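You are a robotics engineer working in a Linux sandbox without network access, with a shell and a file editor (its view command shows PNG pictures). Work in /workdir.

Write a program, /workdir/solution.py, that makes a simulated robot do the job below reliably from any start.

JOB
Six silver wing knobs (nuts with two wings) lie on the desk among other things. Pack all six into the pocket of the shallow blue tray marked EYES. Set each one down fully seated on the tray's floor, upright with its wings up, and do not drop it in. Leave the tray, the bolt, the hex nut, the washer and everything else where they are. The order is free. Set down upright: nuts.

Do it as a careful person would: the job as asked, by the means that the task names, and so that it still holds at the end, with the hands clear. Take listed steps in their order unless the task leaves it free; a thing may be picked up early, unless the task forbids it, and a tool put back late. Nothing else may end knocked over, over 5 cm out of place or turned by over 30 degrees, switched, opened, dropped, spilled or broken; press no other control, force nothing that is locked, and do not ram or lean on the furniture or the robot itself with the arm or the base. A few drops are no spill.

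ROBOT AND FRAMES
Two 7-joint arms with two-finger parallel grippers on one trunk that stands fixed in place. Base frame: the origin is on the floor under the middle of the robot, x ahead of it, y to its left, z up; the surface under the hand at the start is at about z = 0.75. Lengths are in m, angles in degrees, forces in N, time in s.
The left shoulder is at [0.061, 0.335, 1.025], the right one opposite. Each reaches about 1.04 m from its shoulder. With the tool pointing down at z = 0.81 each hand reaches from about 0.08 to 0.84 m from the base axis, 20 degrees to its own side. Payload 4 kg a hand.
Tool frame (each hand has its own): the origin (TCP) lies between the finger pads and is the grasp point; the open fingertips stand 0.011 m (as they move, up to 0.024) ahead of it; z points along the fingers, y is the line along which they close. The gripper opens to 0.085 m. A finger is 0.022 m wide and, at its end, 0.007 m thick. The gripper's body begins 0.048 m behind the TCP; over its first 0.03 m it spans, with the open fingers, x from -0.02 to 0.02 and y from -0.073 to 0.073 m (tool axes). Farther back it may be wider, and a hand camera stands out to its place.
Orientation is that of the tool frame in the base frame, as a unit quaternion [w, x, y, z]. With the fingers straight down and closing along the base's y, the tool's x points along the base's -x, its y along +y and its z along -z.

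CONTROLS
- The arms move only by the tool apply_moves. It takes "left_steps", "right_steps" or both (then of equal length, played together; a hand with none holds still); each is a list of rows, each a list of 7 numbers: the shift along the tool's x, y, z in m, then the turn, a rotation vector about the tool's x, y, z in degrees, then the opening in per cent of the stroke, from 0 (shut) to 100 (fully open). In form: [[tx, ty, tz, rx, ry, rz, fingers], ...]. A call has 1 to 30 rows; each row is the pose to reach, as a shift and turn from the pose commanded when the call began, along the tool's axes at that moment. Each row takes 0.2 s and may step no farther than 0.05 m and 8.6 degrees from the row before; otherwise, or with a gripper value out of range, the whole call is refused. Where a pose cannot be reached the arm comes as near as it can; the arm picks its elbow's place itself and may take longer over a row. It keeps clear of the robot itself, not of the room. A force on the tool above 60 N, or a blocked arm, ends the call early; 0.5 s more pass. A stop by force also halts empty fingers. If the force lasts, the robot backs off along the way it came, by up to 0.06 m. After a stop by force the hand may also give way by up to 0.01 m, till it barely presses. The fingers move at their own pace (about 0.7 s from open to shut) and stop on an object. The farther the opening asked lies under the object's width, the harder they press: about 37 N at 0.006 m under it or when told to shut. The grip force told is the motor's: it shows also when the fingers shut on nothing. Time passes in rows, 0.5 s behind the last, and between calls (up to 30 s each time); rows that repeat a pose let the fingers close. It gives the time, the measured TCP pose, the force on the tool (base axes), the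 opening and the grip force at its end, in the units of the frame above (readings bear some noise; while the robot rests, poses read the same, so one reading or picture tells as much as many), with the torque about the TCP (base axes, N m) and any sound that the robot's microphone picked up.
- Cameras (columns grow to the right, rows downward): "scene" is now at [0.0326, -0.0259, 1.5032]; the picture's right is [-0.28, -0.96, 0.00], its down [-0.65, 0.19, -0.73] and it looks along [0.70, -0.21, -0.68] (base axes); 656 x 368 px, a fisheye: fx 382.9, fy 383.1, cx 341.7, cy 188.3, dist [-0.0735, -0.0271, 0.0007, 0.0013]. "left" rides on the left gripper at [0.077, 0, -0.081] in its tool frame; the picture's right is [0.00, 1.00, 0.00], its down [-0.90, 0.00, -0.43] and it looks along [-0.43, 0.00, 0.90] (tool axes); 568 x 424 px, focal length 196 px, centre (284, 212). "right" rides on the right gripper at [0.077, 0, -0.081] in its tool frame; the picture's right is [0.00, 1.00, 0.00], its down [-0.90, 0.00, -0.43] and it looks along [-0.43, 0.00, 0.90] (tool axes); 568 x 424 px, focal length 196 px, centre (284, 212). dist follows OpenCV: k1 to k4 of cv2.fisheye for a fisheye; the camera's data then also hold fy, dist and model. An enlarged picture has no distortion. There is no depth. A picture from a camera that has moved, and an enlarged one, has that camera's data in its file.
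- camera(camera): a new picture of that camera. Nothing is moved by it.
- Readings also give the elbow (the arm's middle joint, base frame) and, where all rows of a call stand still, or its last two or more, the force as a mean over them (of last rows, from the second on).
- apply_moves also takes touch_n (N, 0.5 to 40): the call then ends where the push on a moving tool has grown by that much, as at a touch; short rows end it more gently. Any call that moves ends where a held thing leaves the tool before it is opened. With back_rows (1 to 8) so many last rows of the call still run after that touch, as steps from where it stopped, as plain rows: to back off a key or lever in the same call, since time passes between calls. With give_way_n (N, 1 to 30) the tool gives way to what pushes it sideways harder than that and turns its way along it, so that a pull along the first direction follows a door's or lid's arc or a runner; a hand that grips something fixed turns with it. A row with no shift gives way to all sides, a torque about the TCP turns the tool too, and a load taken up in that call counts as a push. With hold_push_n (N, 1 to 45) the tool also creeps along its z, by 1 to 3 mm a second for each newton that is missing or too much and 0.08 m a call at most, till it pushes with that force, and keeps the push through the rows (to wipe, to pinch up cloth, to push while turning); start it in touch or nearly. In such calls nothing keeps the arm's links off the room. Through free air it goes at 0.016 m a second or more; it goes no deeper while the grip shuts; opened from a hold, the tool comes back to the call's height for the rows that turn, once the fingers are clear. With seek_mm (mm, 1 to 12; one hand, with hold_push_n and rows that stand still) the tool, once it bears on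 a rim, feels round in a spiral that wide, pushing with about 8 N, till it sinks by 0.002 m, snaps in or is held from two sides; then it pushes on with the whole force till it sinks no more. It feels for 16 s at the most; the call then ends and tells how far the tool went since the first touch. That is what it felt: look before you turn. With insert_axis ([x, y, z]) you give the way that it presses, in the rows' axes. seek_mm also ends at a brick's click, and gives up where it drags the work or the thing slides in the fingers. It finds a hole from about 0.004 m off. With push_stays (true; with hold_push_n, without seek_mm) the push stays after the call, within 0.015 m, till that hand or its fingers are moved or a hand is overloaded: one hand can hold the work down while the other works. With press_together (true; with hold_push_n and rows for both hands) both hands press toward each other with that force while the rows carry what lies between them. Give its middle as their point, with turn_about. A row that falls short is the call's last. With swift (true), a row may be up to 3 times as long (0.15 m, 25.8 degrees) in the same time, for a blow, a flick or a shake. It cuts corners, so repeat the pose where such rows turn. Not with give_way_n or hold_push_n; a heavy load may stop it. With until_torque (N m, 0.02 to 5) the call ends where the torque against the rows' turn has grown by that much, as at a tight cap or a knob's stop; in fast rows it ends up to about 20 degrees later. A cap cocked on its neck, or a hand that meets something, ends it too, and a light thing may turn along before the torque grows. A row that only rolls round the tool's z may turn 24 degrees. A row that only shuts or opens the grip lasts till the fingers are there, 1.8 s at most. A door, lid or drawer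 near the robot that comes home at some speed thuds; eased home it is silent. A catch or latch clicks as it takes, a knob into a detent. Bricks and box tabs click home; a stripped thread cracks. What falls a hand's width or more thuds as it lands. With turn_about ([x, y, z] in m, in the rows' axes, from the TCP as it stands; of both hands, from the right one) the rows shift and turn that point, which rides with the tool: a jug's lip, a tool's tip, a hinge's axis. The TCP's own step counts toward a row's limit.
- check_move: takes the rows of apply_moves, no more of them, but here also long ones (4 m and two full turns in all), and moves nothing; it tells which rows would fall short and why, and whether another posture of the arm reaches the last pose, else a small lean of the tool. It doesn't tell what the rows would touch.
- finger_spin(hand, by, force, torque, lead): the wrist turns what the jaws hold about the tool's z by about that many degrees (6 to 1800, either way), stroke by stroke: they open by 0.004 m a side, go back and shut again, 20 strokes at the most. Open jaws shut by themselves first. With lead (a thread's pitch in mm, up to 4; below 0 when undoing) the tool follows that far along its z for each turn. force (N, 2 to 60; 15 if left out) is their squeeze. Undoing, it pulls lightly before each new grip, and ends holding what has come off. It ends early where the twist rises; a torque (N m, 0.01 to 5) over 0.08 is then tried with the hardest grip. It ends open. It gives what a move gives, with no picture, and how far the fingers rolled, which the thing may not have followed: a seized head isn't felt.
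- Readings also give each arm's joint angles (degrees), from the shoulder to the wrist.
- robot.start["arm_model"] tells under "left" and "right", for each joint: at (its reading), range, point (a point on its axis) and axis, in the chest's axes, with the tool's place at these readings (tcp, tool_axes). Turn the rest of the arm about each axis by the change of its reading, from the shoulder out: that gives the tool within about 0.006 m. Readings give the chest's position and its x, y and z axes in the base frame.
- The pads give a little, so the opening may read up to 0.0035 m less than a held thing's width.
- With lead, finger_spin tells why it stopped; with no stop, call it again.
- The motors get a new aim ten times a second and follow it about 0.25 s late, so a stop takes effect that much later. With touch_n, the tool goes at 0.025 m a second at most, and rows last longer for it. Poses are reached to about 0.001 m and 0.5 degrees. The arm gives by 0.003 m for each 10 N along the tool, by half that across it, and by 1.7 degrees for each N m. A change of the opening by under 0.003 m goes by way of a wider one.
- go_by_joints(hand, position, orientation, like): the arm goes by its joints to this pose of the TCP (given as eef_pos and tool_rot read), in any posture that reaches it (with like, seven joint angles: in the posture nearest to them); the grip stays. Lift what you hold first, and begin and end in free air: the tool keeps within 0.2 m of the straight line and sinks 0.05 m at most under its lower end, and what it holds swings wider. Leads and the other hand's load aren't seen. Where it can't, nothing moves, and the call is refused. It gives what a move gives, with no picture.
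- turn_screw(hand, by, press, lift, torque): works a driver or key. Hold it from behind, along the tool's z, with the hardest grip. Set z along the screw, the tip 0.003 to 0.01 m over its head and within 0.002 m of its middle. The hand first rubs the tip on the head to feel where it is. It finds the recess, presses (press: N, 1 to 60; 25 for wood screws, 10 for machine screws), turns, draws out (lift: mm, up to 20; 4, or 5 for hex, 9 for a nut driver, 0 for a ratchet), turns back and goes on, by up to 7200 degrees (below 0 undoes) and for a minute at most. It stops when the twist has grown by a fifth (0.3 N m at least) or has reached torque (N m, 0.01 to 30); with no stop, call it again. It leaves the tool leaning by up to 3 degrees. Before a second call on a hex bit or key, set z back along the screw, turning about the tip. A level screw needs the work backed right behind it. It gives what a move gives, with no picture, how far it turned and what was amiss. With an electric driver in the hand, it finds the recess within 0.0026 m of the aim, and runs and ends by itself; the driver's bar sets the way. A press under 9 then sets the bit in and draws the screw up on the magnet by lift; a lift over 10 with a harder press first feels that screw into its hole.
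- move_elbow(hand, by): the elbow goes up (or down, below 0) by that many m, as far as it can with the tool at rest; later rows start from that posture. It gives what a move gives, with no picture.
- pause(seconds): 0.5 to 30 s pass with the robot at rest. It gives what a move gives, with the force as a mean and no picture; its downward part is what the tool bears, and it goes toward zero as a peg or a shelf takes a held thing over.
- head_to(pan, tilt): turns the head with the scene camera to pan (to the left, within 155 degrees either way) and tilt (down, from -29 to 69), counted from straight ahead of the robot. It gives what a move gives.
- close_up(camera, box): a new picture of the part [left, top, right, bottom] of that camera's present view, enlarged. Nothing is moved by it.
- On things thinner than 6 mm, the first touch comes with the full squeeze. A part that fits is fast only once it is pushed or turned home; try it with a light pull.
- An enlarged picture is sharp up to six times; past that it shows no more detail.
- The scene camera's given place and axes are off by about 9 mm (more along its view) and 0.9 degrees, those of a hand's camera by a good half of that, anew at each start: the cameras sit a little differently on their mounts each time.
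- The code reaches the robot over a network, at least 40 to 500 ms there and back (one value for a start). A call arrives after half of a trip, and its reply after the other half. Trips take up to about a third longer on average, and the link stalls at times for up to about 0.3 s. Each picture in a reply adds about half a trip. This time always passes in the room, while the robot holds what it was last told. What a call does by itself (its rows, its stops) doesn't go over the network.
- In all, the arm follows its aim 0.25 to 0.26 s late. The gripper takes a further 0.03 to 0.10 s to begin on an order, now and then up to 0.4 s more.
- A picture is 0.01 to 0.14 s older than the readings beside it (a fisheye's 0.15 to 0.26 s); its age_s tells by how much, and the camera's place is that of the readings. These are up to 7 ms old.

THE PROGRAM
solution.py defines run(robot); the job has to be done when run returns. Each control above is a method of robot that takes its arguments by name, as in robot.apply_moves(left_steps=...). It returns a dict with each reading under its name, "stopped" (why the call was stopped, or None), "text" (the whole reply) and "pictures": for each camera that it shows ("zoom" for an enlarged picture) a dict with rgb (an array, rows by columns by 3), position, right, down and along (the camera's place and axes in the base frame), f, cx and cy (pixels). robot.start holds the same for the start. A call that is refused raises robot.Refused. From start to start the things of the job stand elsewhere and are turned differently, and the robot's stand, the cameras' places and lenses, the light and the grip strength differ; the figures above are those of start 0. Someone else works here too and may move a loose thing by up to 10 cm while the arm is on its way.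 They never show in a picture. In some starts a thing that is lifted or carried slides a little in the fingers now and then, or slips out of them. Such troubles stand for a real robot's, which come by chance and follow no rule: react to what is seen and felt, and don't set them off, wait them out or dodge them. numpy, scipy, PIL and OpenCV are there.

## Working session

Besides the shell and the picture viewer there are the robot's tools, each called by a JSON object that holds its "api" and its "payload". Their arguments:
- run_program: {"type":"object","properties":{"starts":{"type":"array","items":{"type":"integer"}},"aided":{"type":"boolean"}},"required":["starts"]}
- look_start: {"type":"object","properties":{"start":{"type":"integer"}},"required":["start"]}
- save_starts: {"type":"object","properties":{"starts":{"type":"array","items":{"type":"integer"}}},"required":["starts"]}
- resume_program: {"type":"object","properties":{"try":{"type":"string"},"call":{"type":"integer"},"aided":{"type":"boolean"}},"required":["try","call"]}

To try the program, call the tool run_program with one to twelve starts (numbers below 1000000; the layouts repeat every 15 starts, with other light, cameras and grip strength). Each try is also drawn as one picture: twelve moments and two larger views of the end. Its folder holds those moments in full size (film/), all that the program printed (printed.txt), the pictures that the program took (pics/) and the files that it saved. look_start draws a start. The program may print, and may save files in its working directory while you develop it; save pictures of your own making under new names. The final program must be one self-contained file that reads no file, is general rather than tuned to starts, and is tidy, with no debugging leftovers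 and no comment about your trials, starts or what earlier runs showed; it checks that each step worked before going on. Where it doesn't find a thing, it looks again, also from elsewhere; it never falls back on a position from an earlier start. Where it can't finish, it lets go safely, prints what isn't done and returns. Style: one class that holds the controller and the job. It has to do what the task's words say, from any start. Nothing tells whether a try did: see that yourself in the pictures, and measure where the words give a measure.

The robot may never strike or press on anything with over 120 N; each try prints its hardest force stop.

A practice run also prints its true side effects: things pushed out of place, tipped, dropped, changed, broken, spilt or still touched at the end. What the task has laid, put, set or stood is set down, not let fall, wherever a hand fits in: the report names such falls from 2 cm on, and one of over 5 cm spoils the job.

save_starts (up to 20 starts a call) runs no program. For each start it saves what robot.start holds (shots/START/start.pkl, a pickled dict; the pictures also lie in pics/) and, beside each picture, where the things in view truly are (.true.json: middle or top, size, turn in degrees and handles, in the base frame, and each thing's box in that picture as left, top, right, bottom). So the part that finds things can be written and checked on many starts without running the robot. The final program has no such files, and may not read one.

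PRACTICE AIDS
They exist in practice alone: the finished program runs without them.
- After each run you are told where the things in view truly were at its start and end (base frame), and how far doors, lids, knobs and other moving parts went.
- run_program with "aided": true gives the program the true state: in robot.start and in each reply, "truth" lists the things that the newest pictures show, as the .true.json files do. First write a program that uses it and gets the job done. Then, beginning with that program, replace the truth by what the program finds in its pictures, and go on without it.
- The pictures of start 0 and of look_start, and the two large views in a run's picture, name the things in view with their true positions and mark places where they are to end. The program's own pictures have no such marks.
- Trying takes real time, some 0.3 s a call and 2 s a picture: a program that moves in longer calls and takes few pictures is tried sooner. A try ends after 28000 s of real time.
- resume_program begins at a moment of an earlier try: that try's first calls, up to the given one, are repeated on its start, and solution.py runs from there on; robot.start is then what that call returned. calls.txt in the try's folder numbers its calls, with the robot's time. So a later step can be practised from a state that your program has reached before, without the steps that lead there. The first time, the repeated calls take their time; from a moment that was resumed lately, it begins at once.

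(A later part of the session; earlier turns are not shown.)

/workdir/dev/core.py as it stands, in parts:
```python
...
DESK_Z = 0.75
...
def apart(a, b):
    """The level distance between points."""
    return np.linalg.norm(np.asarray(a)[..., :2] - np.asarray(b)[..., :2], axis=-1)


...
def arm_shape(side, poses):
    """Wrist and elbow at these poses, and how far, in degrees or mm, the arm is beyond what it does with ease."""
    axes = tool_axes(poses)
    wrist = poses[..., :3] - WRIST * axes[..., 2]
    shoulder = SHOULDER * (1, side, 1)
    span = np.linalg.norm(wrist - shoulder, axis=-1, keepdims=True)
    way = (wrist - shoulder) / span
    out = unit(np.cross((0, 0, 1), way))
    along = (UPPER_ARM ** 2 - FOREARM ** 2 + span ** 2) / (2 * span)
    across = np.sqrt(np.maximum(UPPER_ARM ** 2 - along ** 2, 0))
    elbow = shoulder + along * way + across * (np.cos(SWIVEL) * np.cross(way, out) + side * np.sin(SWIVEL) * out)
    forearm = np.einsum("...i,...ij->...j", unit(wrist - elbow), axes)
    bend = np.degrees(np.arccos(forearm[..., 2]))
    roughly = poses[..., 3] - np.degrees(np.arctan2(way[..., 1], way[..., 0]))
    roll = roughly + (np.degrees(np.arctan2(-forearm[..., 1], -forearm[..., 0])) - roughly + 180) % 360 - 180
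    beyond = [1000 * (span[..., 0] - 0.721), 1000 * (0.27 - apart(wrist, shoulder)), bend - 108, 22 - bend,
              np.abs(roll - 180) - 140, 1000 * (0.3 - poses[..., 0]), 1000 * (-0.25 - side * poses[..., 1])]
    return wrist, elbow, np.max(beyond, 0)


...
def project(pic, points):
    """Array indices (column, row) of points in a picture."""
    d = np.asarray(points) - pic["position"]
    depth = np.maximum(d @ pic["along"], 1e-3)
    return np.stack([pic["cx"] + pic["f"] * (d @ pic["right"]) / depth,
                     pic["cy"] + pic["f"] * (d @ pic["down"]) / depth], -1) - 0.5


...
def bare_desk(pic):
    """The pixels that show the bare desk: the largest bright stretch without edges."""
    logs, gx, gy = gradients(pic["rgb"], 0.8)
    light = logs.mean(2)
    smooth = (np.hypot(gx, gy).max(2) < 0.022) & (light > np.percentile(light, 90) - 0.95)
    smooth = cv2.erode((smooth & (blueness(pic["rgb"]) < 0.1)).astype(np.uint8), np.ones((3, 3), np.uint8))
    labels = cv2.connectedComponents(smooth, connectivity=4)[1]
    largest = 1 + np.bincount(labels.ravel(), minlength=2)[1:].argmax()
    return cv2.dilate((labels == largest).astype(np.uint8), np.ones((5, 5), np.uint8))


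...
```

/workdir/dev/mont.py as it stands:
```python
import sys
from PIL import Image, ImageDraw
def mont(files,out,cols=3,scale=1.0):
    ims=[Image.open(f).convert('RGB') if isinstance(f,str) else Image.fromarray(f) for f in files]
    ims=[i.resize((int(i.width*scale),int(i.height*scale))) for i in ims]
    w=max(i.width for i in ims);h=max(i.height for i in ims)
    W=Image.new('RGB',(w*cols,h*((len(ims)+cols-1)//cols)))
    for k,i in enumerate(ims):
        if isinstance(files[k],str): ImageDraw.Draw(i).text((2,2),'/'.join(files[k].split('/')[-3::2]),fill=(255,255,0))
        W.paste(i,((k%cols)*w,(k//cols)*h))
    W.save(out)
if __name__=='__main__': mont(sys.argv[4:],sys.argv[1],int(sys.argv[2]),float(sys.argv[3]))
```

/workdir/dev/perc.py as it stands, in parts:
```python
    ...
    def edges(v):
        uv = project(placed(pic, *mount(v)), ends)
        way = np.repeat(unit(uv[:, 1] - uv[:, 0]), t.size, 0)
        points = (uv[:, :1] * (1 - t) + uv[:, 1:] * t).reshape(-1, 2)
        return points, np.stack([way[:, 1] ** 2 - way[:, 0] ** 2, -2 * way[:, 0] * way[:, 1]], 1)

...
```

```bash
    """How far each point lies inside a hull from outline(); negative outside."""
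    corner, normal = hull
    return ((corner * normal).sum(1) - points @ normal.T).min(1)


def nut_edges(pic, centre, axes):
    """The edges that a wing nut shows in a picture: points, doubled normals, and whether they are a wing's."""
    shapes = [HUB, *WINGS, *FACES[1 if (pic["position"] - centre) @ axes[:, 2] > 0 else -1]]
    uv = np.split(project(pic, np.vstack(shapes) @ axes.T + centre), np.cumsum([len(s) for s in shapes])[:-1])
    lines = [outline(u, 2.5) for u in uv]
    points, normals, on_wing = [], [], []
    for k, (p, n, _) in enumerate(lines):
        wing = k in (1, 2)
        seen = np.all([depth_in(p, lines[cover][2]) < -1 for cover in ((0,) if wing else (1, 2))], 0)
        if k == 4:
            seen &= depth_in(p, lines[0][2]) > 2
        points.append(p[seen])
        normals.append(n[seen])
        on_wing.append(np.full(seen.sum(), wing))
    return np.vstack(points), doubled(np.vstack(normals)), np.concatenate(on_wing)


def fit_nut(pic, near, floor, reach=0.012):
    """The wing nut, upright or lying, that best explains the edges near a point, with a score from 0 to 1."""
    view = patch(pic, np.array([near[0], near[1], floor + 0.008]), 0.026 + reach, 0.0004)
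    fine = edge_field(view["rgb"], 1.0, 0.02)
    coarse = cv2.GaussianBlur(fine, (0, 0), 1.2)
    span = np.arange(-reach, reach + 1e-6, 0.0008) / 0.0004
    shifts = np.stack(np.meshgrid(span, span), -1).reshape(-1, 1, 2)
    found = []
    for rest, (roll, height) in RESTS.items():
        start = np.array([near[0], near[1], floor + height])

        def agreement(v):
            points, angles, on_wing = nut_edges(view, (v[0], v[1], start[2]), turn("z", v[2]) @ turn("x", roll))
            return (sample(fine, points[None])[0] * angles).sum(1), on_wing

        trials = []
        for yaw in range(0, 360 if roll else 180, 8 if roll else 6):
            points, angles, _ = nut_edges(view, start, turn("z", yaw) @ turn("x", roll))
            scores = sample(coarse, points + shifts).reshape(len(shifts), -1) @ angles.ravel().astype(np.float32)
            centre = on_plane(view, project(view, start) + shifts[scores.argmax(), 0], start[2])
            trials.append((scores.max() / len(points), centre[0], centre[1], yaw))
        for trial in sorted(trials)[-2:]:
            v = climb(lambda v: agreement(v)[0].mean(), trial[1:], (0.0006, 0.0006, 2.5), 0.1)
            edges, on_wing = agreement(v)
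            found.append(dict(centre=np.array([v[0], v[1], start[2]]), yaw=v[2], rest=rest, floor=floor,
                              score=edges.mean(), wings=edges[on_wing].mean()))
    DBG("      fit", np.round(near[:2], 3), [(f["rest"][0], np.round(f["centre"][:2], 4).tolist(), round(f["yaw"]), round(f["score"], 2), round(f["wings"], 2)) for f in (max(found[:2], key=lambda n: n["score"]), max(found[2:], key=lambda n: n["score"]))])
    return max(found, key=lambda nut: nut["score"])


def fit_tray(pic, starts):
    """The tray's (x, y, yaw) whose outline best parts blue from desk, and the share of that outline which does."""
    blue = np.clip((blueness(pic["rgb"]) - 0.03) / 0.2, 0, 1)
    light = cv2.GaussianBlur(pic["rgb"].astype(np.float32).mean(2), (0, 0), 0.6)
    desk = ((1 - blue) * np.clip(5 * light / np.percentile(light, 90) - 1.25, 0, 1)).astype(np.float32)

    def score(tray, offsets):
        corners = [np.insert(tray_rim(tray), 2, DESK_Z + z, 1) for z in (0, TRAY_HEIGHT)]
        points, normals, _ = outline(np.clip(project(pic, np.vstack(corners)), -2000, 2000), 4)
        steps = np.array(offsets)[:, None, None] * normals
        return (sample(blue, points - steps) * sample(desk, points + steps)).mean()

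    def refined(tray, offsets, size):
        return climb(lambda v: score(v, offsets), tray, (size / 1000, size / 1000, size), 0.07)

    best = max((refined(start, (2, 5, 10, 20), 12) for start in starts), key=lambda v: score(v, (2, 5)))
    best = refined(refined(best, (1, 2, 4), 3), (0.7, 1.5), 1)
    return best, score(best, (2,))


def fit_mount(pic, width):
    """How far a hand camera sits off its given place, from the finger pads' edges in its picture; and a score."""
    ends = np.concatenate([(PAD_EDGES + (0, width / 2, tip_reach(width))) * (1, side, 1) for side in (1, -1)])
    given = dict(pic, position=EYE, right=EYE_AXES[:, 0], down=EYE_AXES[:, 1], along=EYE_AXES[:, 2])
    t = np.linspace(0, 1, 12)[:, None]
    fine = edge_field(pic["rgb"], 1.2, 0.03)
    coarse = cv2.GaussianBlur(fine, (0, 0), 3)

    def score(offset, field):
        uv = project(shifted(given, offset), ends)
        angles = -doubled(unit(uv[:, 1] - uv[:, 0]))
        return (sample(field, uv[:, :1] * (1 - t) + uv[:, 1:] * t) * angles[:, None]).sum(2).mean()

    grid = 1e-3 * np.mgrid[-12:13, -12:13, -21:22:3, :1].reshape(4, -1).T
    trials = sorted(grid, key=lambda offset: score(offset, coarse))[-4:]
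    for field in (coarse, fine):
        trials = [climb(lambda v: score(v, field), v, (0.0003, 0.0003, 0.001, 0.4), 0.05) for v in trials]
    best = max(trials, key=lambda offset: score(offset, fine))
    return best, score(best, fine)


# ------------------------------------------------------------------------------------------------ height map

def cells(points):
    """The map's (row, column) under points."""
    index = np.rint((np.asarray(points)[..., :2] - CORNER) / CELL).astype(int)
    return np.clip(index[..., 0], 0, GRID[0] - 1), np.clip(index[..., 1], 0, GRID[1] - 1)


def footprint(points, grown=0.0):
    """The cells within a distance of the convex hull of points."""
    mask = np.zeros(GRID, np.uint8)
    corners = np.rint(16 * (np.asarray(points)[:, 1::-1] - CORNER[::-1]) / CELL).astype(np.int32)
    cv2.fillConvexPoly(mask, cv2.convexHull(corners), 1, shift=4)
    return room(mask == 0) <= grown if grown else mask > 0


def room(free):
    """For each cell, the distance to the nearest one that is not free."""
    return CELL * cv2.distanceTransform(free.astype(np.uint8), cv2.DIST_L2, 5)


def from_above(pic, mask, height):
    """A mask of a picture's pixels as it falls on the map's cells at a height over the desk."""
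    lens = np.array([[pic["f"], 0, pic["cx"] - 0.5], [0, pic["f"], pic["cy"] - 0.5], [0, 0, 1]])
    plane = np.column_stack([(0, CELL, 0), (CELL, 0, 0), (*CORNER, DESK_Z + height) - pic["position"]])
    to_picture = lens @ np.array([pic["right"], pic["down"], pic["along"]]) @ plane
    flags = cv2.INTER_NEAREST | cv2.WARP_INVERSE_MAP
    ahead = to_picture[2, 0] * np.arange(GRID[1]) + to_picture[2, 1] * np.arange(GRID[0])[:, None] > -to_picture[2, 2]
    return (cv2.warpPerspective(mask.astype(np.uint8), to_picture, GRID[::-1], flags=flags) > 0) & ahead


def distance_field(top):
    """The distance to the nearest obstacle of a height map, for each level and cell."""
    flat = [np.clip(room(top <= level + 1e-4) - CELL / 2, 0, 1) ** 2 for level in LEVELS]
    field = np.array(flat)
    for k in range(1, len(LEVELS)):
        for j in range(k):
            np.minimum(field[k], flat[j] + np.float32((LEVELS[k] - LEVELS[j + 1]) ** 2), out=field[k])
    return np.sqrt(field)


def risk(clearance, comfortable):
    """A cost that is nought from a comfortable clearance on and grows steeply toward none."""
    return np.maximum(1 - clearance / comfortable, 0) ** 2 + 4 * np.maximum(1 - clearance / 0.004, 0) ** 2


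class NutPacker:
    """The controller and the job. A step that does not work raises RuntimeError; the job then looks again."""

    def __init__(self, robot):
        self.robot = robot
        self.readings = robot.start
        self.random = np.random.default_rng(0)
        self.mounts = {}  # each hand camera's offset from its given place
        self.openings = {hand: robot.start[hand + "_grip_width"] for hand in SIDES}
        self.working = None  # the hand that is over the desk; the other one is parked
        self.grip = None  # how that hand holds a nut, if it does
        self.top = np.full(GRID, LEVELS[-1], np.float32)
        self.desk = np.zeros(GRID, bool)
        self.field = None
        self.tray = None
        self.nuts = []

    # ------------------------------------------------------------------------------------------------ motion

    def axes(self, hand):
        return Rotation.from_quat(np.roll(self.readings[hand + "_tool_rot"], -1)).as_matrix()

    def pose(self, hand):
        position, axes, side = np.array(self.readings[hand + "_eef_pos"]), self.axes(hand), SIDES[hand]
        yaw = np.degrees(np.arctan2(-axes[0, 1], axes[1, 1]))
        way = position - SHOULDER * (1, side, 1)
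        roughly = 180 - side * self.readings[hand + "_joint angles"][6] + np.degrees(np.arctan2(way[1], way[0]))
        tilt = np.degrees(np.arctan2(axes[2, 0], -axes[2, 2]))
        return np.array([*position, yaw + 360 * round((roughly - yaw) / 360), tilt])

    def play(self, hand, poses, **options):
        """Sends poses as the rows of one call; returns why it was stopped, if it was."""
        position, axes = np.array(self.readings[hand + "_eef_pos"]), self.axes(hand)
        turns = Rotation.from_matrix(axes.T @ tool_axes(poses)).as_rotvec(degrees=True)
        fingers = np.full(len(poses), min(100, 100 * self.openings[hand] / STROKE))
        rows = np.column_stack([(poses[:, :3] - position) @ axes, turns, fingers])
        self.readings = self.robot.apply_moves(**{hand + "_steps": rows.tolist()}, **options)
        return self.readings["stopped"]

    def move(self, hand, *corners, step=0.03):
        """Goes in straight lines through poses, and checks that the hand got to the last one."""
        poses = [self.pose(hand)]
        for corner in corners:
            way = corner - poses[-1]
            rows = int(1 + max(np.linalg.norm(way[:3]) / step, np.linalg.norm(way[3:]) / 7.5))
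            poses += list(np.linspace(poses[-1], corner, rows + 1)[1:])
        for part in np.array_split(np.array(poses[1:]), 1 + len(poses) // 22):
            stopped = self.play(hand, np.vstack([part, part[-1]]))
            miss = self.pose(hand) - part[-1]
            if stopped or np.linalg.norm(miss[:3]) > 0.008 or np.linalg.norm(miss[3:]) > 4:
                raise RuntimeError(f"the {hand} hand did not get where it was sent: {stopped or 'out of reach'}")

    def lower(self, hand, goal):
        """Goes down to a pose until it touches something; returns how far above that pose it ended."""
        start = self.pose(hand)
        near = raised(goal, min(0.009, start[2] - goal[2]))
        poses = np.vstack([np.linspace(start, near, 2 + int((start[2] - near[2]) / 0.005))[1:],
                           np.linspace(near, goal, 7)[1:]])
        touched = self.play(hand, poses, touch_n=3)
        return self.pose(hand)[2] - goal[2], bool(touched)

    def set_fingers(self, hand, width):
        self.openings[hand] = width
        self.play(hand, np.array([self.pose(hand)] * 2))
        return self.readings[hand + "_grip_width"]

    def park(self, hand, travel):
        side = SIDES[hand]
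        travel(hand, np.array([0.35, side * 0.39, 1.0, 180 - side * 90, 0]))

    def clear_the_view(self):
        """Brings both arms into their usual posture and out of the head camera's view of the desk."""
        for hand, side in SIDES.items():
            if np.abs(np.subtract(self.readings[hand + "_joint angles"], POSTURE)).max() > 75:
                x, y, _, yaw, tilt = self.pose(hand)
                self.play(hand, np.linspace(self.pose(hand), (min(x, 0.45), y, 1.19, yaw, tilt), 12))
                self.readings = self.robot.go_by_joints(hand=hand, position=[0.45, side * 0.22, 1.19],
                                                        orientation=[0, 0, 1, 0], like=POSTURE)
            _, y, _, yaw, _ = self.pose(hand)
            back = np.array([0.38, np.clip(y, -0.3, 0.3), 1.0, yaw + side * 40, 0])
            self.park(hand, lambda hand, pose: self.move(hand, back, pose))

    def take_turn(self, hand):
        if self.working not in (None, hand):
            self.park(self.working, self.travel)
        self.working = hand

    # ---------------------------------------------------------------------------------------------- planning

    def map_obstacles(self, without=None):
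        """Brings the distance field up to date: the height map with the tray and the nuts, but one, drawn in."""
        top = self.top.copy()
        inside = room(self.desk) > 0.012
        gap, nearest = ndimage.distance_transform_edt(~inside, CELL, return_indices=True)
        top = np.where(gap < 0.025, top[tuple(nearest)], 0)
        if self.tray is not None:
            top[footprint(tray_rim(self.tray)) & ~footprint(tray_rim(self.tray, 2 * TRAY_WALL))] = TRAY_HEIGHT
        for nut in self.nuts:
            if nut is not without:
                for part in (HUB, *WINGS):
                    points = part @ nut_axes(nut).T + nut["centre"]
                    covered = footprint(points)
                    top[covered] = np.maximum(top[covered], points[:, 2].max() - DESK_Z - 0.002)
        self.field = distance_field(top)

    def distance(self, points):
        level = np.clip(np.searchsorted(LEVELS, points[..., 2] - DESK_Z, "right") - 1, 0, None)
        return self.field[(level, *cells(points))]

    def judge(self, hand, poses, shape):
        """The clearance of hand and forearm at each pose, and how far the arm is beyond its ease there."""
        wrist, elbow, beyond = arm_shape(SIDES[hand], poses)
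        points = poses[:, None, :3] + shape[:, :3] @ tool_axes(poses).transpose(0, 2, 1)
        forearm = wrist[:, None] + (elbow - wrist)[:, None] * np.linspace(0.1, 0.7, 7)[:, None]
        return np.minimum((self.distance(points) - shape[:, 3]).min(1), self.distance(forearm).min(1) - 0.06), beyond

    def costs(self, hand, poses, shape, comfortable, lift=0.0):
        """The cost of being at each pose, and of rising from it; infinite where that cannot be done."""
        beyond = np.maximum(*(arm_shape(SIDES[hand], p)[2] for p in (poses, raised(poses, lift))))
        cost = np.full(len(poses), np.inf)
        for some in np.array_split(np.flatnonzero(beyond <= 0), 1 + len(poses) // 500):
            clearance = self.judge(hand, poses[some], shape)[0]
            cost[some] = np.where(clearance > 0.0012, risk(clearance, comfortable), np.inf)
        return cost + 0.1 * np.maximum(1 + beyond / 20, 0) ** 2

    def travel(self, hand, goal):
        """Goes to a pose by a short route that keeps clear of things, and a load low over the desk."""
        start = self.pose(hand)
        width = max(self.openings[hand], self.readings[hand + "_grip_width"])
        shape = hand_shape(width, self.grip["load"] if self.grip else None, 0.008)
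        ends, beyond_ends = self.judge(hand, np.array([start, goal]), shape)
        lowest = min(start[2], goal[2])

        def assess(vias, samples):
            corners = np.concatenate([[[start]] * len(vias), vias, [[goal]] * len(vias)], 1)
            legs = np.diff(corners, axis=1)
            poses = corners[:, :-1, None] + legs[:, :, None] * np.linspace(0, 1, samples + 1)[1:, None]
            clearance, beyond = (v.reshape(poses.shape[:3]) for v in self.judge(hand, poses.reshape(-1, 5), shape))
            beyond = np.maximum(beyond - max(beyond_ends.max(), 0) - 5, 0)
            toll = 1 + 3 * risk(clearance, 0.025) + beyond
            if self.grip:
                toll += 60 * (poses[..., 2] - lowest) + 20 * ~self.desk[cells(poses)]
            lengths = np.linalg.norm(legs * (1, 1, 1, 0.001, 0.003), axis=2)
            return (lengths * toll.mean(2)).sum(1), clearance.min((1, 2)), beyond.max((1, 2))

        straight = np.linspace(start, goal, 4)[1:3]
        for attempt in range(6):
            vias = straight
            if attempt or assess(vias[None], 25)[1] < min(0.025, ends.min() - 0.001) or assess(vias[None], 25)[2]:
                for spread in (1, 0.7, 0.5, 0.3, 0.2, 0.1):
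                    trials = vias + spread * self.random.normal(size=(70, 2, 5)) * (0.08, 0.08, 0.02 * (1 + attempt), 40, 15)
                    trials[..., 2] = np.maximum(trials[..., 2], lowest)
                    trials[0] = vias
                    vias = trials[assess(trials, 10 + 3 * attempt)[0].argmin()]
            _, clearance, beyond = assess(vias[None], 60)
            if clearance >= min(0.006, ends.min() - 0.001) and not beyond:
                DBG("   travel", hand, np.round(start, 3), np.round(goal, 3), "straight" if vias is straight else np.round(vias, 2).tolist(), "clear", np.round(clearance, 3), np.round(ends, 3), attempt)
                corners = [goal] if vias is straight else [*vias, goal]
                return self.move(hand, *corners, step=0.018 if self.grip or clearance < 0.015 else 0.035)
        raise RuntimeError(f"the {hand} hand finds no clear way")

    def go_to_see(self, target, distance, hands=SIDES, angles=(0, 12, 24), slant=0):
        """Brings a hand camera to where it sees a point, at one of some angles to the fingers; returns the hand."""
        yaw, tilt, angle = (v.ravel() for v in np.meshgrid(np.arange(-30, 400, 15), (-24, -12, 0, 12, 24), angles))
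        poses = np.column_stack([np.zeros((len(yaw), 3)), yaw, tilt])
        axes = tool_axes(poses)
        sight = axes[..., 2] * np.cos(np.radians(angle))[:, None] - axes[..., 0] * np.sin(np.radians(angle))[:, None]
        poses[:, :3] = (target[0], target[1], DESK_Z) - distance * sight - axes @ EYE
        options = []
        for hand in hands:
            cost = self.costs(hand, poses, hand_shape(self.openings[hand], step=0.008), 0.04)
            cost += 0.01 * np.abs(np.abs(angle - tilt) - slant) + 0.003 * np.abs(tilt)
            cost += 0.001 * np.abs(yaw - self.pose(hand)[3]) + 0.4 * (hand != self.working)
            cost += 0.005 * slant * self.random.random(len(cost)) + np.where(poses[:, 2] < DESK_Z + 0.07, np.inf, 0)
            options.append((cost.min(), hand, cost.argmin()))
        cost, hand, k = min(options)
        if not np.isfinite(cost):
            raise RuntimeError("no hand gets a view of that place")
        self.take_turn(hand)
        self.travel(hand, poses[k])
        return hand

    def grips(self, nut):
        """The ways to hold a nut. `swing` is the change of tilt that stands a lying nut up."""
        if nut["rest"] == "upright":
            ways = [(skew, tilt, 0, 2 * HUB_FOOT) for skew in SKEWS for tilt in TILTS]
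            aim, hover = nut["centre"], 0.0015
        else:
            ways = [(-90, 52, -90, 0.038), (90, -40, 90, 0.038)]
            aim, hover = nut["centre"] + nut_axes(nut) @ (0, 0, 0.0157 - NUT_MIDDLE), 0.0005
        for skew, tilt, swing, width in ways:
            pose = np.array([0, 0, 0, nut["yaw"] + skew, tilt])
            axes, tip = tool_axes(pose), tip_reach(width)
            low_corner = np.array([-0.011 * np.sign(tilt), 0, tip])
            contact = low_corner * (min(abs(tilt) / 44, 1), 1, 1)
            pose[:2] = (aim - axes @ contact)[:2]
            pose[2] = nut["floor"] + hover - (axes @ low_corner)[2]
            load = (NUT_POINTS @ nut_axes(nut).T + nut["centre"] - pose[:3]) @ axes
            period = 180 if nut["rest"] == "upright" else 360
            poses = pose + np.outer(np.arange(-3, 5), (0, 0, 0, period, 0))
            yield dict(poses=poses, skew=skew, tilt=tilt, swing=swing, width=width, load=load,
                       centre=(nut["centre"] - pose[:3]) @ axes)

    def best_place(self, hand, grip, spots, floor):
        """The cost and the pose for setting a held nut down on the best of some spots (x, y, wings' yaw, cost)."""
        spots = np.vstack([spots + (0, 0, 180 * k, 0) for k in range(-2, 4)])
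        poses = np.zeros((len(spots), 5))
        poses[:, 3:] = (grip["skew"], grip["tilt"] + grip["swing"])
        shape = hand_shape(grip["width"] + RELEASE_GAP, grip["load"])
        poses[:, 2] = floor - (grip["load"] @ tool_axes(poses[0])[2]).min()
        poses[:, 3] += spots[:, 2]
        poses[:, :2] = spots[:, :2] - (tool_axes(poses) @ grip["centre"])[:, :2]
        cost = self.costs(hand, poses, shape, 0.008, CARRY_HEIGHT) + spots[:, 3] + 0.0003 * np.abs(poses[:, 3] - grip["yaw"])
        return cost.min(), poses[cost.argmin()]

    def tray_spots(self, anywhere=False):
        """The free slots of the tray, or all of its floor, as spots for best_place()."""
        if anywhere:
            spots = np.mgrid[-0.054:0.055:0.006, -0.036:0.037:0.006, 0:180:30, 1:2].reshape(4, -1).T
        else:
            spots = np.array([(x, y, 90 + skew, (skew / 50) ** 2) for x, y in SLOTS for skew in (0, 12, -12, 24, -24)])
        spots[:, :2] = spots[:, :2] @ turn("z", self.tray[2])[:2, :2].T + self.tray[:2]
        spots[:, 2] = (spots[:, 2] + self.tray[2]) % 180
        return spots[self.field[0][cells(spots)] > HUB_FOOT + 0.004]

    def desk_spots(self, near):
        """Roomy spots on the desk that both hands reach, as spots for best_place()."""
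        points = np.mgrid[0.36:0.7:0.02, -0.2:0.21:0.02].reshape(2, -1).T
        space = np.minimum(self.field[0], room(self.desk))[cells(points)]
        cost = 20 * np.maximum(0.07 - space, 0) + 0.5 * apart(points, near) + 0.5 * apart(points, (0.5, 0))
        best = [k for k in np.argsort(cost) if not self.in_tray(points[k], 0.03)][:12]
        return np.array([(*points[k], yaw, cost[k]) for k in best for yaw in range(0, 180, 30)])

    def in_tray(self, point, margin=0.0):
        if self.tray is None:
            return False
        return bool(np.all(np.abs((point[:2] - self.tray[:2]) @ turn("z", self.tray[2])[:2, :2]) < TRAY_HALF + margin))

    def destinations(self, nut):
        """Where a nut may be set down, best first: spots and their floor's height."""
        if nut["rest"] == "upright":
            yield self.tray_spots(), DESK_Z + TRAY_WALL
            if nut.get("staged") or not len(self.tray_spots()):
                yield self.tray_spots(anywhere=True), DESK_Z + TRAY_WALL
        yield self.desk_spots(nut["centre"]), DESK_Z

    def plan(self, nut):
        """The hand and the grip that best take a nut to the tray or, failing that, to a handier spot on the desk."""
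        self.map_obstacles(without=nut)
        picks = []
        for grip in self.grips(nut):
            shape = hand_shape(grip["width"] + PICK_GAP)
            for hand in SIDES:
                cost = self.costs(hand, grip["poses"], shape, 0.015, 0.06)
                cost += 0.0003 * np.abs(grip["poses"][:, 3] - self.pose(hand)[3]) + 0.15 * (hand != self.working)
                cost += 0.3 * (grip["tilt"] / 30) ** 2 + 0.2 * (grip["skew"] != 0) + 0.05 * (grip["tilt"] < 0)
                cost += 0.3 * nut["tries"] * self.random.random(len(cost))
                pose = grip["poses"][cost.argmin()]
                picks.append((cost.min(), hand, dict(grip, pose=pose, yaw=pose[3])))
        for spots, floor in self.destinations(nut):
            best = (3.0 + nut["tries"], None, None)
            for cost, hand, grip in sorted(picks, key=lambda pick: pick[0]):
                if len(spots) and cost < best[0]:
                    best = min(best, (cost + self.best_place(hand, grip, spots, floor)[0], hand, grip), key=lambda b: b[0])
            if best[1]:
                DBG("  plan", np.round(nut["centre"], 4), round(nut["yaw"]), nut["rest"], best[1], np.round(best[2]["pose"], 3), "skew", best[2]["skew"], "cost %.2f" % best[0], "floor", floor, len(spots))
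                return best[1:]
        raise RuntimeError("no grip reaches a nut")

    # ----------------------------------------------------------------------------------------------- looking

    def carve(self, pic, bare):
        """Lowers the height map to the rays along which a picture shows the bare desk."""
        for level in LEVELS[:-1]:
            seen = from_above(pic, bare, level)
            self.top[seen] = np.minimum(self.top[seen], level)
            if not level:
                self.desk |= seen
        self.desk = footprint(CORNER + CELL * cv2.convexHull(np.argwhere(self.desk).astype(np.int32))[:, 0])

    def look_with_head(self):
        self.readings = self.robot.head_to(pan=0, tilt=52)
        rows, columns = self.robot.start["pictures"]["scene"]["rgb"].shape[:2]
        pic = self.robot.close_up(camera="scene", box=[0, 0, columns, rows])["pictures"]["zoom"]
        doubt = 1 + 2 * round(0.022 * pic["f"])
        self.carve(pic, cv2.erode(bare_desk(pic), cv2.getStructuringElement(cv2.MORPH_ELLIPSE, (doubt, doubt))))
        self.map_obstacles()

    def calibrate(self, hand):
        """Finds where the hand's camera really sits, by looking at its own fingers against the bare desk."""
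        self.set_fingers(hand, STROKE / 2)
        points = np.mgrid[0.36:0.7:0.02, -0.3:0.31:0.02].reshape(2, -1).T
        space = np.minimum(self.field[0], room(self.desk))[cells(points)] + 0.05 * SIDES[hand] * points[:, 1]
        for k in np.argsort(-space)[:40:8]:
            self.go_to_see(points[k], 0.3, [hand], angles=(42,), slant=30)
            pic = self.robot.close_up(camera=hand, box=[204, 215, 384, 349])["pictures"]["zoom"]
            offset, score = fit_mount(pic, self.readings[hand + "_grip_width"])
            DBG("calibrate", hand, np.round(offset * (1000, 1000, 1000, 1), 1), round(score, 2))
            if score > 0.7:
                self.mounts[hand] = offset
                return
        raise RuntimeError(f"the {hand} camera does not see its fingers")

    def look(self, hand):
        """Takes a picture with a hand and updates the tray and the map; returns it and where small things lie."""
        pic = self.robot.camera(camera=hand)["pictures"][hand]
        pic = shifted(pic, self.mounts[hand])
        bare, blue = bare_desk(pic), blueness(pic["rgb"]) > 0.15
        self.carve(pic, cv2.erode(bare, np.ones((3, 3), np.uint8)))
        self.update_tray(pic, blue)
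        plain = from_above(pic, bare | blue, 0.006)
        self.nuts = [nut for nut in self.nuts if self.in_tray(nut["centre"]) or room(plain)[cells(nut["centre"])] < 0.004]
        self.erase_known()
        girth = ndimage.gaussian_filter(room(self.desk & ~plain), 1)
        peaks = (girth == ndimage.maximum_filter(girth, 11)) & (girth > 0.0035) & (girth < 0.022)
        peaks &= from_above(pic, np.ones_like(bare), 0.006) & (ndimage.uniform_filter(plain * 1.0, 41) > 0.4)
        return pic, CORNER + CELL * np.argwhere(peaks)

    def update_tray(self, pic, blue):
        patches = room(from_above(pic, blue, TRAY_HEIGHT / 2) & self.desk) > 0.008
        count, _, sizes, middles = cv2.connectedComponentsWithStats(patches.astype(np.uint8))
        if count < 2:
            return
        middle = CORNER + CELL * middles[1 + sizes[1:, 4].argmax(), ::-1]
        starts = [(*middle, yaw) for yaw in range(0, 180, 45)] + ([] if self.tray is None else [self.tray])
        tray, score = fit_tray(pic, starts)
        DBG("      tray", np.round(tray, 4), round(score, 2))
        if score < 0.45:
            return
        if self.tray is not None:
            tray[2] = self.tray[2] + (tray[2] - self.tray[2] + 90) % 180 - 90
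            for nut in self.nuts:
                if self.in_tray(nut["centre"]):
                    spin = turn("z", tray[2] - self.tray[2])[:2, :2]
                    nut["centre"][:2] = tray[:2] + spin @ (nut["centre"][:2] - self.tray[:2])
                    nut["yaw"] += tray[2] - self.tray[2]
        self.tray = tray

    def erase_known(self):
        """Takes the tray and the nuts off the height map; map_obstacles() draws their true shapes."""
        if self.tray is not None:
            self.top[footprint(tray_rim(self.tray), 0.02)] = 0
        for nut in self.nuts:
            self.top[footprint(NUT_POINTS @ nut_axes(nut).T + nut["centre"], 0.016)] = 0

    def examine(self, hand, pic, spot, reach=0.012):
        """Looks closely at a spot that a picture shows; returns the wing nut there, if there is one."""
        floor = DESK_Z + TRAY_WALL * self.in_tray(spot)
        point = np.array([spot[0], spot[1], floor + 0.008])
        uv, size = project(pic, point), np.array(pic["rgb"].shape[1::-1])
        half = np.array([4 / 3, 1]) * 0.04 * pic["f"] / max((point - pic["position"]) @ pic["along"], 0.08)
        if np.any(uv < half / 2) or np.any(uv > size - half / 2):
            return None
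        box = np.r_[np.maximum(uv - half, 0), np.minimum(uv + half, size)].astype(int).tolist()
        close = shifted(self.robot.close_up(camera=hand, box=box)["pictures"]["zoom"], self.mounts[hand])
        nut = fit_nut(close, spot, floor, reach)
        if nut["score"] < 0.44 or nut["wings"] < 0.25:
            return None
        known = min(self.nuts, key=lambda other: apart(other["centre"], nut["centre"]), default=None)
        if known is None or apart(known["centre"], nut["centre"]) > 0.013:
            known = dict(tries=0, packed=False)
            self.nuts.append(known)
        known.update(nut)
        self.erase_known()
        return known

    def forget(self, nut):
        self.nuts = [other for other in self.nuts if other is not nut]

    def scan(self, hand, near):
        """Takes a picture and examines the small things in it, from a point outward, while nuts are missing."""
        pic, spots = self.look(hand)
        for spot in sorted(spots, key=lambda spot: apart(spot, near)):
            new = all(apart(spot, nut["centre"]) > 0.02 for nut in self.nuts)
            if len(self.nuts) < NUT_COUNT and new and apart(spot, near) < 0.25:
                self.examine(hand, pic, spot)
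        self.map_obstacles()

    def survey_points(self, hand):
        """Points from whose views a hand sees its half of the desk."""
        points = CORNER + CELL * np.argwhere(self.desk)
        front = points[:, 0].min()
        edges = np.percentile(points[points[:, 0] < front + 0.15, 1], (0, 100))
        middle, half = edges.mean(), SIDES[hand] * np.ptp(edges) / 2
        return [(front + 0.08, middle + 0.6 * half), (front + 0.22, middle + 0.3 * half)]

    def survey(self):
        for hand in SIDES:
            self.take_turn(hand)
            self.calibrate(hand)
            self.scan(hand, self.pose(hand))
            for point in self.survey_points(hand):
                self.scan(self.go_to_see(point, 0.32, [hand]), point)

    def search(self, last_seen, rounds):
        """Looks for missing nuts or the tray: where one was last seen, then all over the desk from other sides."""
        points = [last_seen] * 2 + [p for hand in SIDES for p in self.survey_points(hand)] * rounds
        for k, point in enumerate(points):
            if point is not None and (len(self.nuts) < NUT_COUNT or self.tray is None):
                point = point[:2] + (k > 5) * self.random.normal(0, 0.05, 2)
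                try:
                    self.scan(self.go_to_see(point, 0.28, slant=20 * (k % 2 or k > 5)), point)
                except RuntimeError as trouble:
                    print("While searching:", trouble)

    # --------------------------------------------------------------------------------------------------- job

    def holding(self, hand):
        return abs(self.readings[hand + "_grip_width"] - (self.grip["width"] - 0.002)) < 0.005

    def pick(self, nut):
        """Looks at a nut from just above, takes hold of it and lifts it; returns the hand."""
        hand, grip = self.plan(nut)
        for _ in range(3):
            self.take_turn(hand)
            self.openings[hand] = grip["width"] + PICK_GAP
            self.travel(hand, raised(grip["pose"], 0.06))
            pic, _ = self.look(hand)
            if self.examine(hand, pic, nut["centre"]) is not nut:
                self.forget(nut)
                raise RuntimeError("a nut is no longer where it was seen")
            before = hand
            hand, grip = self.plan(nut)
            change = raised(grip["pose"], 0.06) - self.pose(before)
            if hand == before and np.linalg.norm(change[:3]) < 0.02 and np.linalg.norm(change[3:]) < 25:
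                break
        self.take_turn(hand)
        self.openings[hand] = grip["width"] + PICK_GAP
        self.travel(hand, raised(grip["pose"], 0.03))
        short, _ = self.lower(hand, grip["pose"])
        if short > 0.003:
            raise RuntimeError("the fingers met something before they were round the nut")
        self.grip = grip
        self.set_fingers(hand, 0)
        if not self.holding(hand):
            raise RuntimeError("the fingers did not close on the nut as they should")
        self.forget(nut)
        self.move(hand, raised(self.pose(hand), CARRY_HEIGHT + DESK_Z - nut["floor"]), step=0.012)
        return hand

    def choose_place(self, hand, nut):
        self.map_obstacles()
        for spots, floor in self.destinations(nut):
            cost, pose = self.best_place(hand, self.grip, spots, floor) if len(spots) else (np.inf, None)
            if cost < 3.0 + nut["tries"]:
                DBG("  place", np.round(pose, 4), "cost %.2f" % cost, floor)
                return pose, floor
        raise RuntimeError("there is no place for the nut in the hand")

    def place(self, hand, nut):
        """Carries the held nut to its place, looks again and sets it down by touch; returns where it stands."""
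        pose, floor = self.choose_place(hand, nut)
        for _ in range(4):
            above = raised(pose, CARRY_HEIGHT + DESK_Z - floor)
            self.travel(hand, above)
            self.grip["yaw"] = pose[3]
            self.look(hand)
            pose, floor = self.choose_place(hand, nut)
            if apart(pose, above) < 0.008 and abs(pose[3] - above[3]) < 15:
                break
        self.travel(hand, raised(pose, CARRY_HEIGHT + DESK_Z - floor))
        short, touched = self.lower(hand, raised(pose, -0.004))
        DBG("  set down", round(short - 0.004, 4), touched)
        if not self.holding(hand) or not touched or short > 0.013:
            raise RuntimeError("the nut did not come down on the floor")
        spot = self.pose(hand)[:3] + self.axes(hand) @ self.grip["centre"]
        self.set_fingers(hand, self.grip["width"] + RELEASE_GAP)
        self.grip = None
        self.move(hand, raised(self.pose(hand), 0.06), step=0.012)
        return spot

    def transfer(self, nut):
        """Moves one nut and checks, from above, how it stands."""
        hand = self.pick(nut)
        spot = self.place(hand, nut)
        hand = self.go_to_see(spot, 0.22)
        pic, _ = self.look(hand)
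        seen = self.examine(hand, pic, spot, 0.008)
        if seen is None:
            raise RuntimeError("the nut is not where it was set down")
        packed = self.in_tray(seen["centre"]) and seen["rest"] == "upright"
        seen.update(packed=packed, staged=not packed, tries=nut["tries"] + nut.get("staged", 0))

    def recover(self):
        """After a failed step: sets down what is held, if anything is, and lifts the hand clear."""
        hand = self.working
        if self.grip:
            pose = self.pose(hand)
            if self.readings[hand + "_grip_width"] > 0.002:
                self.lower(hand, np.r_[pose[:2], DESK_Z + 0.015, pose[3:]])
            self.set_fingers(hand, max(self.readings[hand + "_grip_width"] + 0.008, 0.021))
            self.grip = None
        pose = self.pose(hand)
        self.play(hand, np.linspace(pose, raised(pose, max(DESK_Z + 0.09 - pose[2], 0)), 7))

    def next_nut(self):
        """Of the nuts still to do: first those that lie loose in the tray, then those nearest the working hand."""
        side = SIDES[self.working]
        todo = [nut for nut in self.nuts if not nut["packed"] and nut["tries"] < 5]
        return min(todo, default=None, key=lambda nut: (nut["tries"], not self.in_tray(nut["centre"]), -side * nut["centre"][1]))

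    def run(self):
        self.clear_the_view()
        self.look_with_head()
        self.survey()
        last_seen = None
        for _ in range(30):
            self.search(last_seen, 1 if self.next_nut() else 3)
            nut = self.next_nut()
            if nut is None or self.tray is None:
                break
            try:
                self.transfer(nut)
            except RuntimeError as trouble:
                print("Looking again, as", trouble)
                DBG("TROUBLE", trouble)
                nut["tries"] += 1
                last_seen = self.pose(self.working)
                self.recover()
                self.map_obstacles()
        self.map_obstacles()
        self.park(self.working, self.travel)
        packed = sum(nut["packed"] for nut in self.nuts)
        print(f"{packed} of {NUT_COUNT} wing nuts stand in the tray.")


def run(robot):
    NutPacker(robot).run()
E
cat > dev/tail.py <<'E'


# ---- dev harness
import time as _time, pickle as _pickle, traceback as _tb
np.set_printoptions(suppress=True, linewidth=200)
_LOG = open("dbg.txt", "w")
def DBG(*a):
    print(*a, file=_LOG, flush=True)
class _Proxy:
    def __init__(s, r):
        s.r = r; s.start = r.start; s.Refused = r.Refused; s.n = 0; s.pics = []; s.truth = {}; s.last = r.start; s.known = []
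    def __getattr__(s, name):
        f = getattr(s.r, name)
        def call(**kw):
            s.n += 1
            rep = f(**kw)
            h = "left" if "left_steps" in kw or kw.get("hand") == "left" else "right"
            if "time_s" in rep and name not in ("camera", "close_up"):
                s.last = rep
                DBG("#%d %s %s t=%.1f rows=%s p=%s w=%.4f F=%s j=%s %s" % (s.n, name, h, rep["time_s"], len(kw.get(h + "_steps", [])), rep[h + "_eef_pos"], rep[h + "_grip_width"], rep[h + "_contact_force"], np.round(rep[h + "_joint angles"]).astype(int), rep["stopped"] or ""))
                extra = [l for l in rep["text"].splitlines() if "sound" in l.lower() or "heard" in l.lower()]
                if extra: DBG("   SOUND", extra)
            else:
                DBG("#%d %s %s" % (s.n, name, kw))
                for pic in rep.get("pictures", {}).values():
                    s.pics.append((s.n, name, kw, {k: v for k, v in pic.items() if k != "rgb"}, cv2.imencode(".png", pic["rgb"])[1], {k: v for k, v in s.last.items() if k not in ("pictures", "text", "truth", "arm_model")}, rep.get("truth")))
            now = [(t["name"][:8], *np.round(t["centre"], 4).tolist(), round(t.get("yaw", 0)), round(t.get("tilt", 0))) for t in rep.get("truth") or [] if t["name"] in ("wing nut", "eye tray")]
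            new = [t for t in now if t not in s.known]
            if new: DBG("        TRUTH", *new)
            s.known += new
            return rep
        return call
def run(robot):
    p = _Proxy(robot); job = NutPacker(p); t0 = _time.time()
    try:
        job.run()
    except Exception:
        DBG(_tb.format_exc()); print(_tb.format_exc()[-600:])
    finally:
        DBG("real %.0f cpu %.0f" % (_time.time() - t0, _time.process_time()))
        _pickle.dump(dict(pics=p.pics, top=job.top, desk=job.desk, nuts=job.nuts, tray=job.tray, mounts=job.mounts), open("log.pkl", "wb"))
E
cat > dev/build.py <<'E'
import sys,re
src=open('/workdir/dev/core.py').read()
if len(sys.argv)>1 and sys.argv[1]=='final':
    out=''.join(l for l in src.splitlines(True) if not l.lstrip().startswith('DBG('))
else:
    out=src+open('/workdir/dev/tail.py').read()
    if len(sys.argv)>1: out+=open(sys.argv[1]).read()
compile(out,'solution.py','exec')
open('/workdir/solution.py','w').write(out)
E
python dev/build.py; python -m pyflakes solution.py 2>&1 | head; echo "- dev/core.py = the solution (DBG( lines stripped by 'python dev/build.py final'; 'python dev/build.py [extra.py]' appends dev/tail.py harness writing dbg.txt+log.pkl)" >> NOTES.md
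```

```text
python3.13: No module named pyflakes
```

{"api": "run_program", "payload": {"starts": [0], "aided": true}}

```text
start 0: the program ran to its end; ended at 9 s after 4 calls; force stops 0; side effects: none; picture: runs/005_start0/film.png
truly, at the start (base frame, m): wing nut middle [0.624, 0.194, 0.76], turned 164.0 degrees; eye tray middle [0.619, -0.095, 0.766], turned -69.0 degrees; wing nut middle [0.663, 0.066, 0.76], turned 85.0 degrees; wing nut middle [0.405, -0.022, 0.76], turned -81.0 degrees; wing nut middle [0.511, -0.149, 0.76], turned -78.0 degrees; wing nut middle [0.45, -0.289, 0.76], turned 108.0 degrees; wing nut middle [0.42, -0.342, 0.76], turned 64.0 degrees; bolt middle [0.53, 0.1, 0.759], turned -90.0 degrees; nut middle [0.49, -0.025, 0.754], turned -90.0 degrees; brass screw eye middle [0.75, 0.09, 0.804], turned -90.0 degrees; brass screw eye middle [0.75, 0.15, 0.804], turned -90.0 degrees; washer middle [0.56, -0.26, 0.751], turned -90.0 degrees; brass screw eye middle [0.75, 0.21, 0.804], turned -90.0 degrees; test block middle [0.75, 0.15, 0.772], turned -90.0 degrees; eraser middle [0.73, -0.12, 0.756], turned -90.0 degrees; pen pot middle [0.7, -0.25, 0.799], turned -90.0 degrees
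truly, at the end (base frame, m): wing nut middle [0.624, 0.194, 0.76], turned 164.0 degrees; eye tray middle [0.619, -0.095, 0.766], turned -69.0 degrees; wing nut middle [0.663, 0.066, 0.76], turned 85.0 degrees; wing nut middle [0.405, -0.022, 0.76], turned -81.0 degrees; wing nut middle [0.511, -0.149, 0.76], turned -78.0 degrees; wing nut middle [0.45, -0.289, 0.76], turned 108.0 degrees; wing nut middle [0.42, -0.342, 0.76], turned 64.0 degrees; vision computer power button middle [0.563, -0.448, 0.977], slid to -0.0 (shut 0.0, open 0.002); capture button middle [0.375, 0.63, 0.784], slid to -0.0 (shut 0.0, open 0.002); washer middle [0.56, -0.26, 0.751], turned -90.0 degrees; vision computer middle [0.752, -0.41, 0.934], turned -90.0 degrees; bolt middle [0.53, 0.1, 0.759], turned -90.0 degrees; pen pot middle [0.7, -0.25, 0.799], turned -90.0 degrees
truly, parts that move: capture button slides from 0 (shut) to 2 (open) mm: -0 at the start, -0 to -0 on the way, -0 at the end; vision computer power button slides from 0 (shut) to 2 (open) mm: -0 at the start, -0 to -0 on the way, -0 at the end
ead()
    ~~~~~~~~~~~~~~~~~~~^^
  File "solution.py", line 673, in look_with_head
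    self.carve(pic, cv2.erode(bare_desk(pic), cv2.getStructuringElement(cv2.MORPH_ELLIPSE, (doubt, doubt))))
    ~~~~~~~~~~^^^^^^^^^^^^^^^^^^^^^^^^^^^^^^^^^^^^^^^^^^^^^^^^^^^^^^^^^^^^^^^^^^^^^^^^^^^^^^^^^^^^^^^^^^^^^^
  File "solution.py", line 666, in carve
    self.desk = footprint(CORNER + CELL * cv2.convexHull(np.argwhere(self.desk).astype(np.int32))[:, 0])
                                          ~~~~~~~~~~~~~~~~~~~~~~~~~~~~~~~~~~~~~~~~~~~~~~~~~~~~~~~^^^^^^
TypeError: 'NoneType' object is not subscriptable
```

```bash
cd /workdir; cat runs/005_start0/dbg.txt | cut -c1-260 | head -20; ls runs/005_start0 runs/005_start0/pics; cat > dev/pics.py <<'E'
import pickle,sys,cv2,numpy as np
sys.path.insert(0,'/workdir/dev')
from mont import mont
def load(run):
    L=pickle.load(open(f'/workdir/runs/{run}/log.pkl','rb'))
    L['by']={n:dict(meta,rgb=cv2.imdecode(png,1),kw=kw,last=last,truth=tr,name=name) for n,name,kw,meta,png,last,tr in L['pics']}
    return L
if __name__=='__main__':
    L=load(sys.argv[1]); cols=int(sys.argv[2]); sc=float(sys.argv[3]); ims=[]
    for a in sys.argv[4:]:
        if a=='map':
            top=L['top']; im=cv2.applyColorMap(np.clip(top/0.15*255,0,255).astype(np.uint8),cv2.COLORMAP_JET)[...,::-1].copy(); im[~L['desk']]//=3
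            ims.append(np.ascontiguousarray(im[::-1,::-1]))
        else:
            ns=[n for n in L['by'] if int(a.split('-')[0])<=n<=int(a.split('-')[-1])]
            for n in ns:
                im=L['by'][n]['rgb'].copy(); cv2.putText(im,str(n),(5,25),0,0.9,(255,0,0),2); ims.append(im)
    mont(ims,'/workdir/dev/m.png',cols,sc)
E
python dev/pics.py 005_start0 1 1 0-100; python -c "
import sys; sys.path.insert(0,'dev')
from pics import *
p=load('005_start0')['by'][4]; print({k:v for k,v in p.items() if k not in('rgb','last','truth')},p['rgb'].shape)"
```

```text
#1 apply_moves left t=4.2 rows=18 p=[0.3507, 0.3902, 0.9993] w=0.0851 F=[0.5, -0.4, -0.2] j=[-12   2   0 114   0  64 102] 
        TRUTH ('wing nut', 0.624, 0.194, 0.76, 164, 0) ('eye tray', 0.619, -0.095, 0.766, -69, 0) ('wing nut', 0.663, 0.066, 0.76, 85, 0) ('wing nut', 0.405, -0.022, 0.76, -81, 0) ('wing nut', 0.511, -0.149, 0.76, -78, 0) ('wing nut', 0.45, -0.289, 0.76, 108, 
#2 apply_moves right t=7.6 rows=14 p=[0.3492, -0.3904, 0.9992] w=0.0850 F=[-0.7, -0.1, -0.5] j=[-58   4 -48 113   3  64  99] 
#3 head_to right t=8.9 rows=0 p=[0.3493, -0.3901, 0.9992] w=0.0850 F=[0.2, -0.7, 0.2] j=[-58   4 -48 113   3  64  98] 
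#4 close_up {'camera': 'scene', 'box': [0, 0, 656, 368]}
Traceback (most recent call last):
  File "solution.py", line 951, in run
    job.run()
    ~~~~~~~^^
  File "solution.py", line 891, in run
    self.look_with_head()
    ~~~~~~~~~~~~~~~~~~~^^
  File "solution.py", line 673, in look_with_head
    self.carve(pic, cv2.erode(bare_desk(pic), cv2.getStructuringElement(cv2.MORPH_ELLIPSE, (doubt, doubt))))
    ~~~~~~~~~~^^^^^^^^^^^^^^^^^^^^^^^^^^^^^^^^^^^^^^^^^^^^^^^^^^^^^^^^^^^^^^^^^^^^^^^^^^^^^^^^^^^^^^^^^^^^^^
  File "solution.py", line 666, in carve
    self.desk = footprint(CORNER + CELL * cv2.convexHull(np.argwhere(self.desk).astype(np.int32))[:, 0])
                                          ~~~~~~~~~~~~~~~~~~~~~~~~~~~~~~~~~~~~~~~~~~~~~~~~~~~~~~~^^^^^^
TypeError: 'NoneType' object is not subscriptable

runs/005_start0:
calls.txt
dbg.txt
film
film.png
log.pkl
pics
printed.txt
solution.py

runs/005_start0/pics:
000_left.json
000_left.png
000_right.json
000_right.png
000_scene.json
000_scene.png
005_zoom.json
005_zoom.png
{'position': array([2.7000e-02, 1.0000e-04, 1.4892e+00]), 'right': array([ 0.0012, -1.    ,  0.    ]), 'down': array([-0.7877, -0.001 , -0.6161]), 'along': array([ 0.6161,  0.0008, -0.7877]), 'f': 152.9, 'cx': 327.8, 'cy': 327.8, 'age_s': 0.164, 'kw': {'camera': 'scene', 'box': [0, 0, 656, 368]}, 'name': 'close_up'} (656, 656, 3)
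```

View /workdir/dev/m.png

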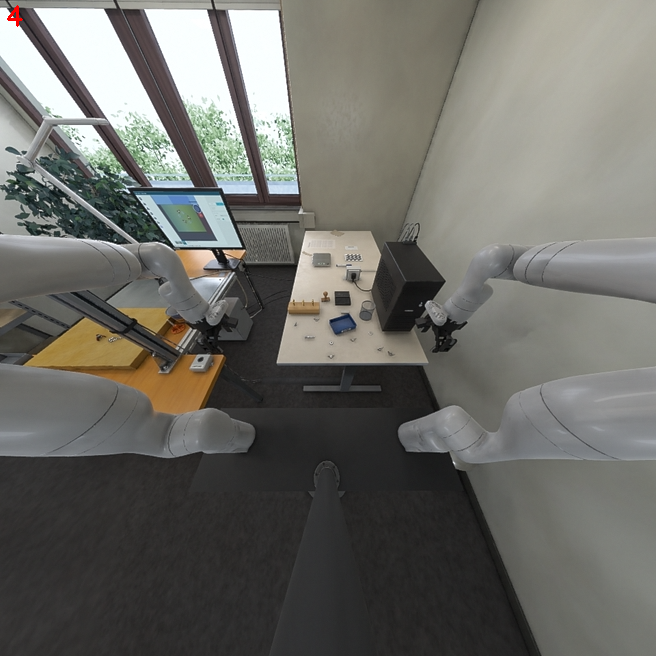

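```bash
cd /workdir; python - <<'E'
import re
s=open('dev/core.py').read()
def rep(a,b,n=1):
    global s
    assert s.count(a)==n,(a,s.count(a))
    s=s.replace(a,b)
rep('''    beyond = [1000 * (span[..., 0] - 0.721), 1000 * (0.27 - apart(wrist, shoulder)), bend - 108, 22 - bend,
''','''    steep = np.degrees(np.arcsin(way[..., 2]) + np.arctan2(across, along)[..., 0])
    beyond = [1000 * (span[..., 0] - 0.721), 1000 * (0.27 - span[..., 0]), 3 * (steep - 79), bend - 108, 22 - bend,
''')
rep('np.array([0.35, side * 0.39, 1.0, 180 - side * 90, 0])','np.array([0.38, side * 0.5, 0.96, 180 - side * 90, 0])')
rep('np.array([0.38, np.clip(y, -0.3, 0.3), 1.0, yaw + side * 40, 0])','np.array([0.4, y, 0.96, yaw + side * 40, 0])')
rep('''    """The pixels that show the bare desk: the largest bright stretch without edges."""''','''    """The pixels that show the bare desk: the bright stretch without edges that covers most before the robot."""''')
rep('''    largest = 1 + np.bincount(labels.ravel(), minlength=2)[1:].argmax()
''','''    before = np.mgrid[0.3:0.9:0.01, -0.4:0.3:0.01, DESK_Z:DESK_Z + 0.5].reshape(3, -1).T
    uv = project(pic, before)
    uv = uv[np.all((uv >= 0) & (uv < labels.shape[::-1]), 1)].astype(int)
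    largest = 1 + np.bincount(labels[uv[:, 1], uv[:, 0]], minlength=2)[1:].argmax()
''')
rep('box=[0, 0, columns, rows]','box=[columns // 7, 0, 6 * columns // 7, rows]')
open('dev/core.py','w').write(s)
E
python dev/build.py
```

```text
(no output)
```

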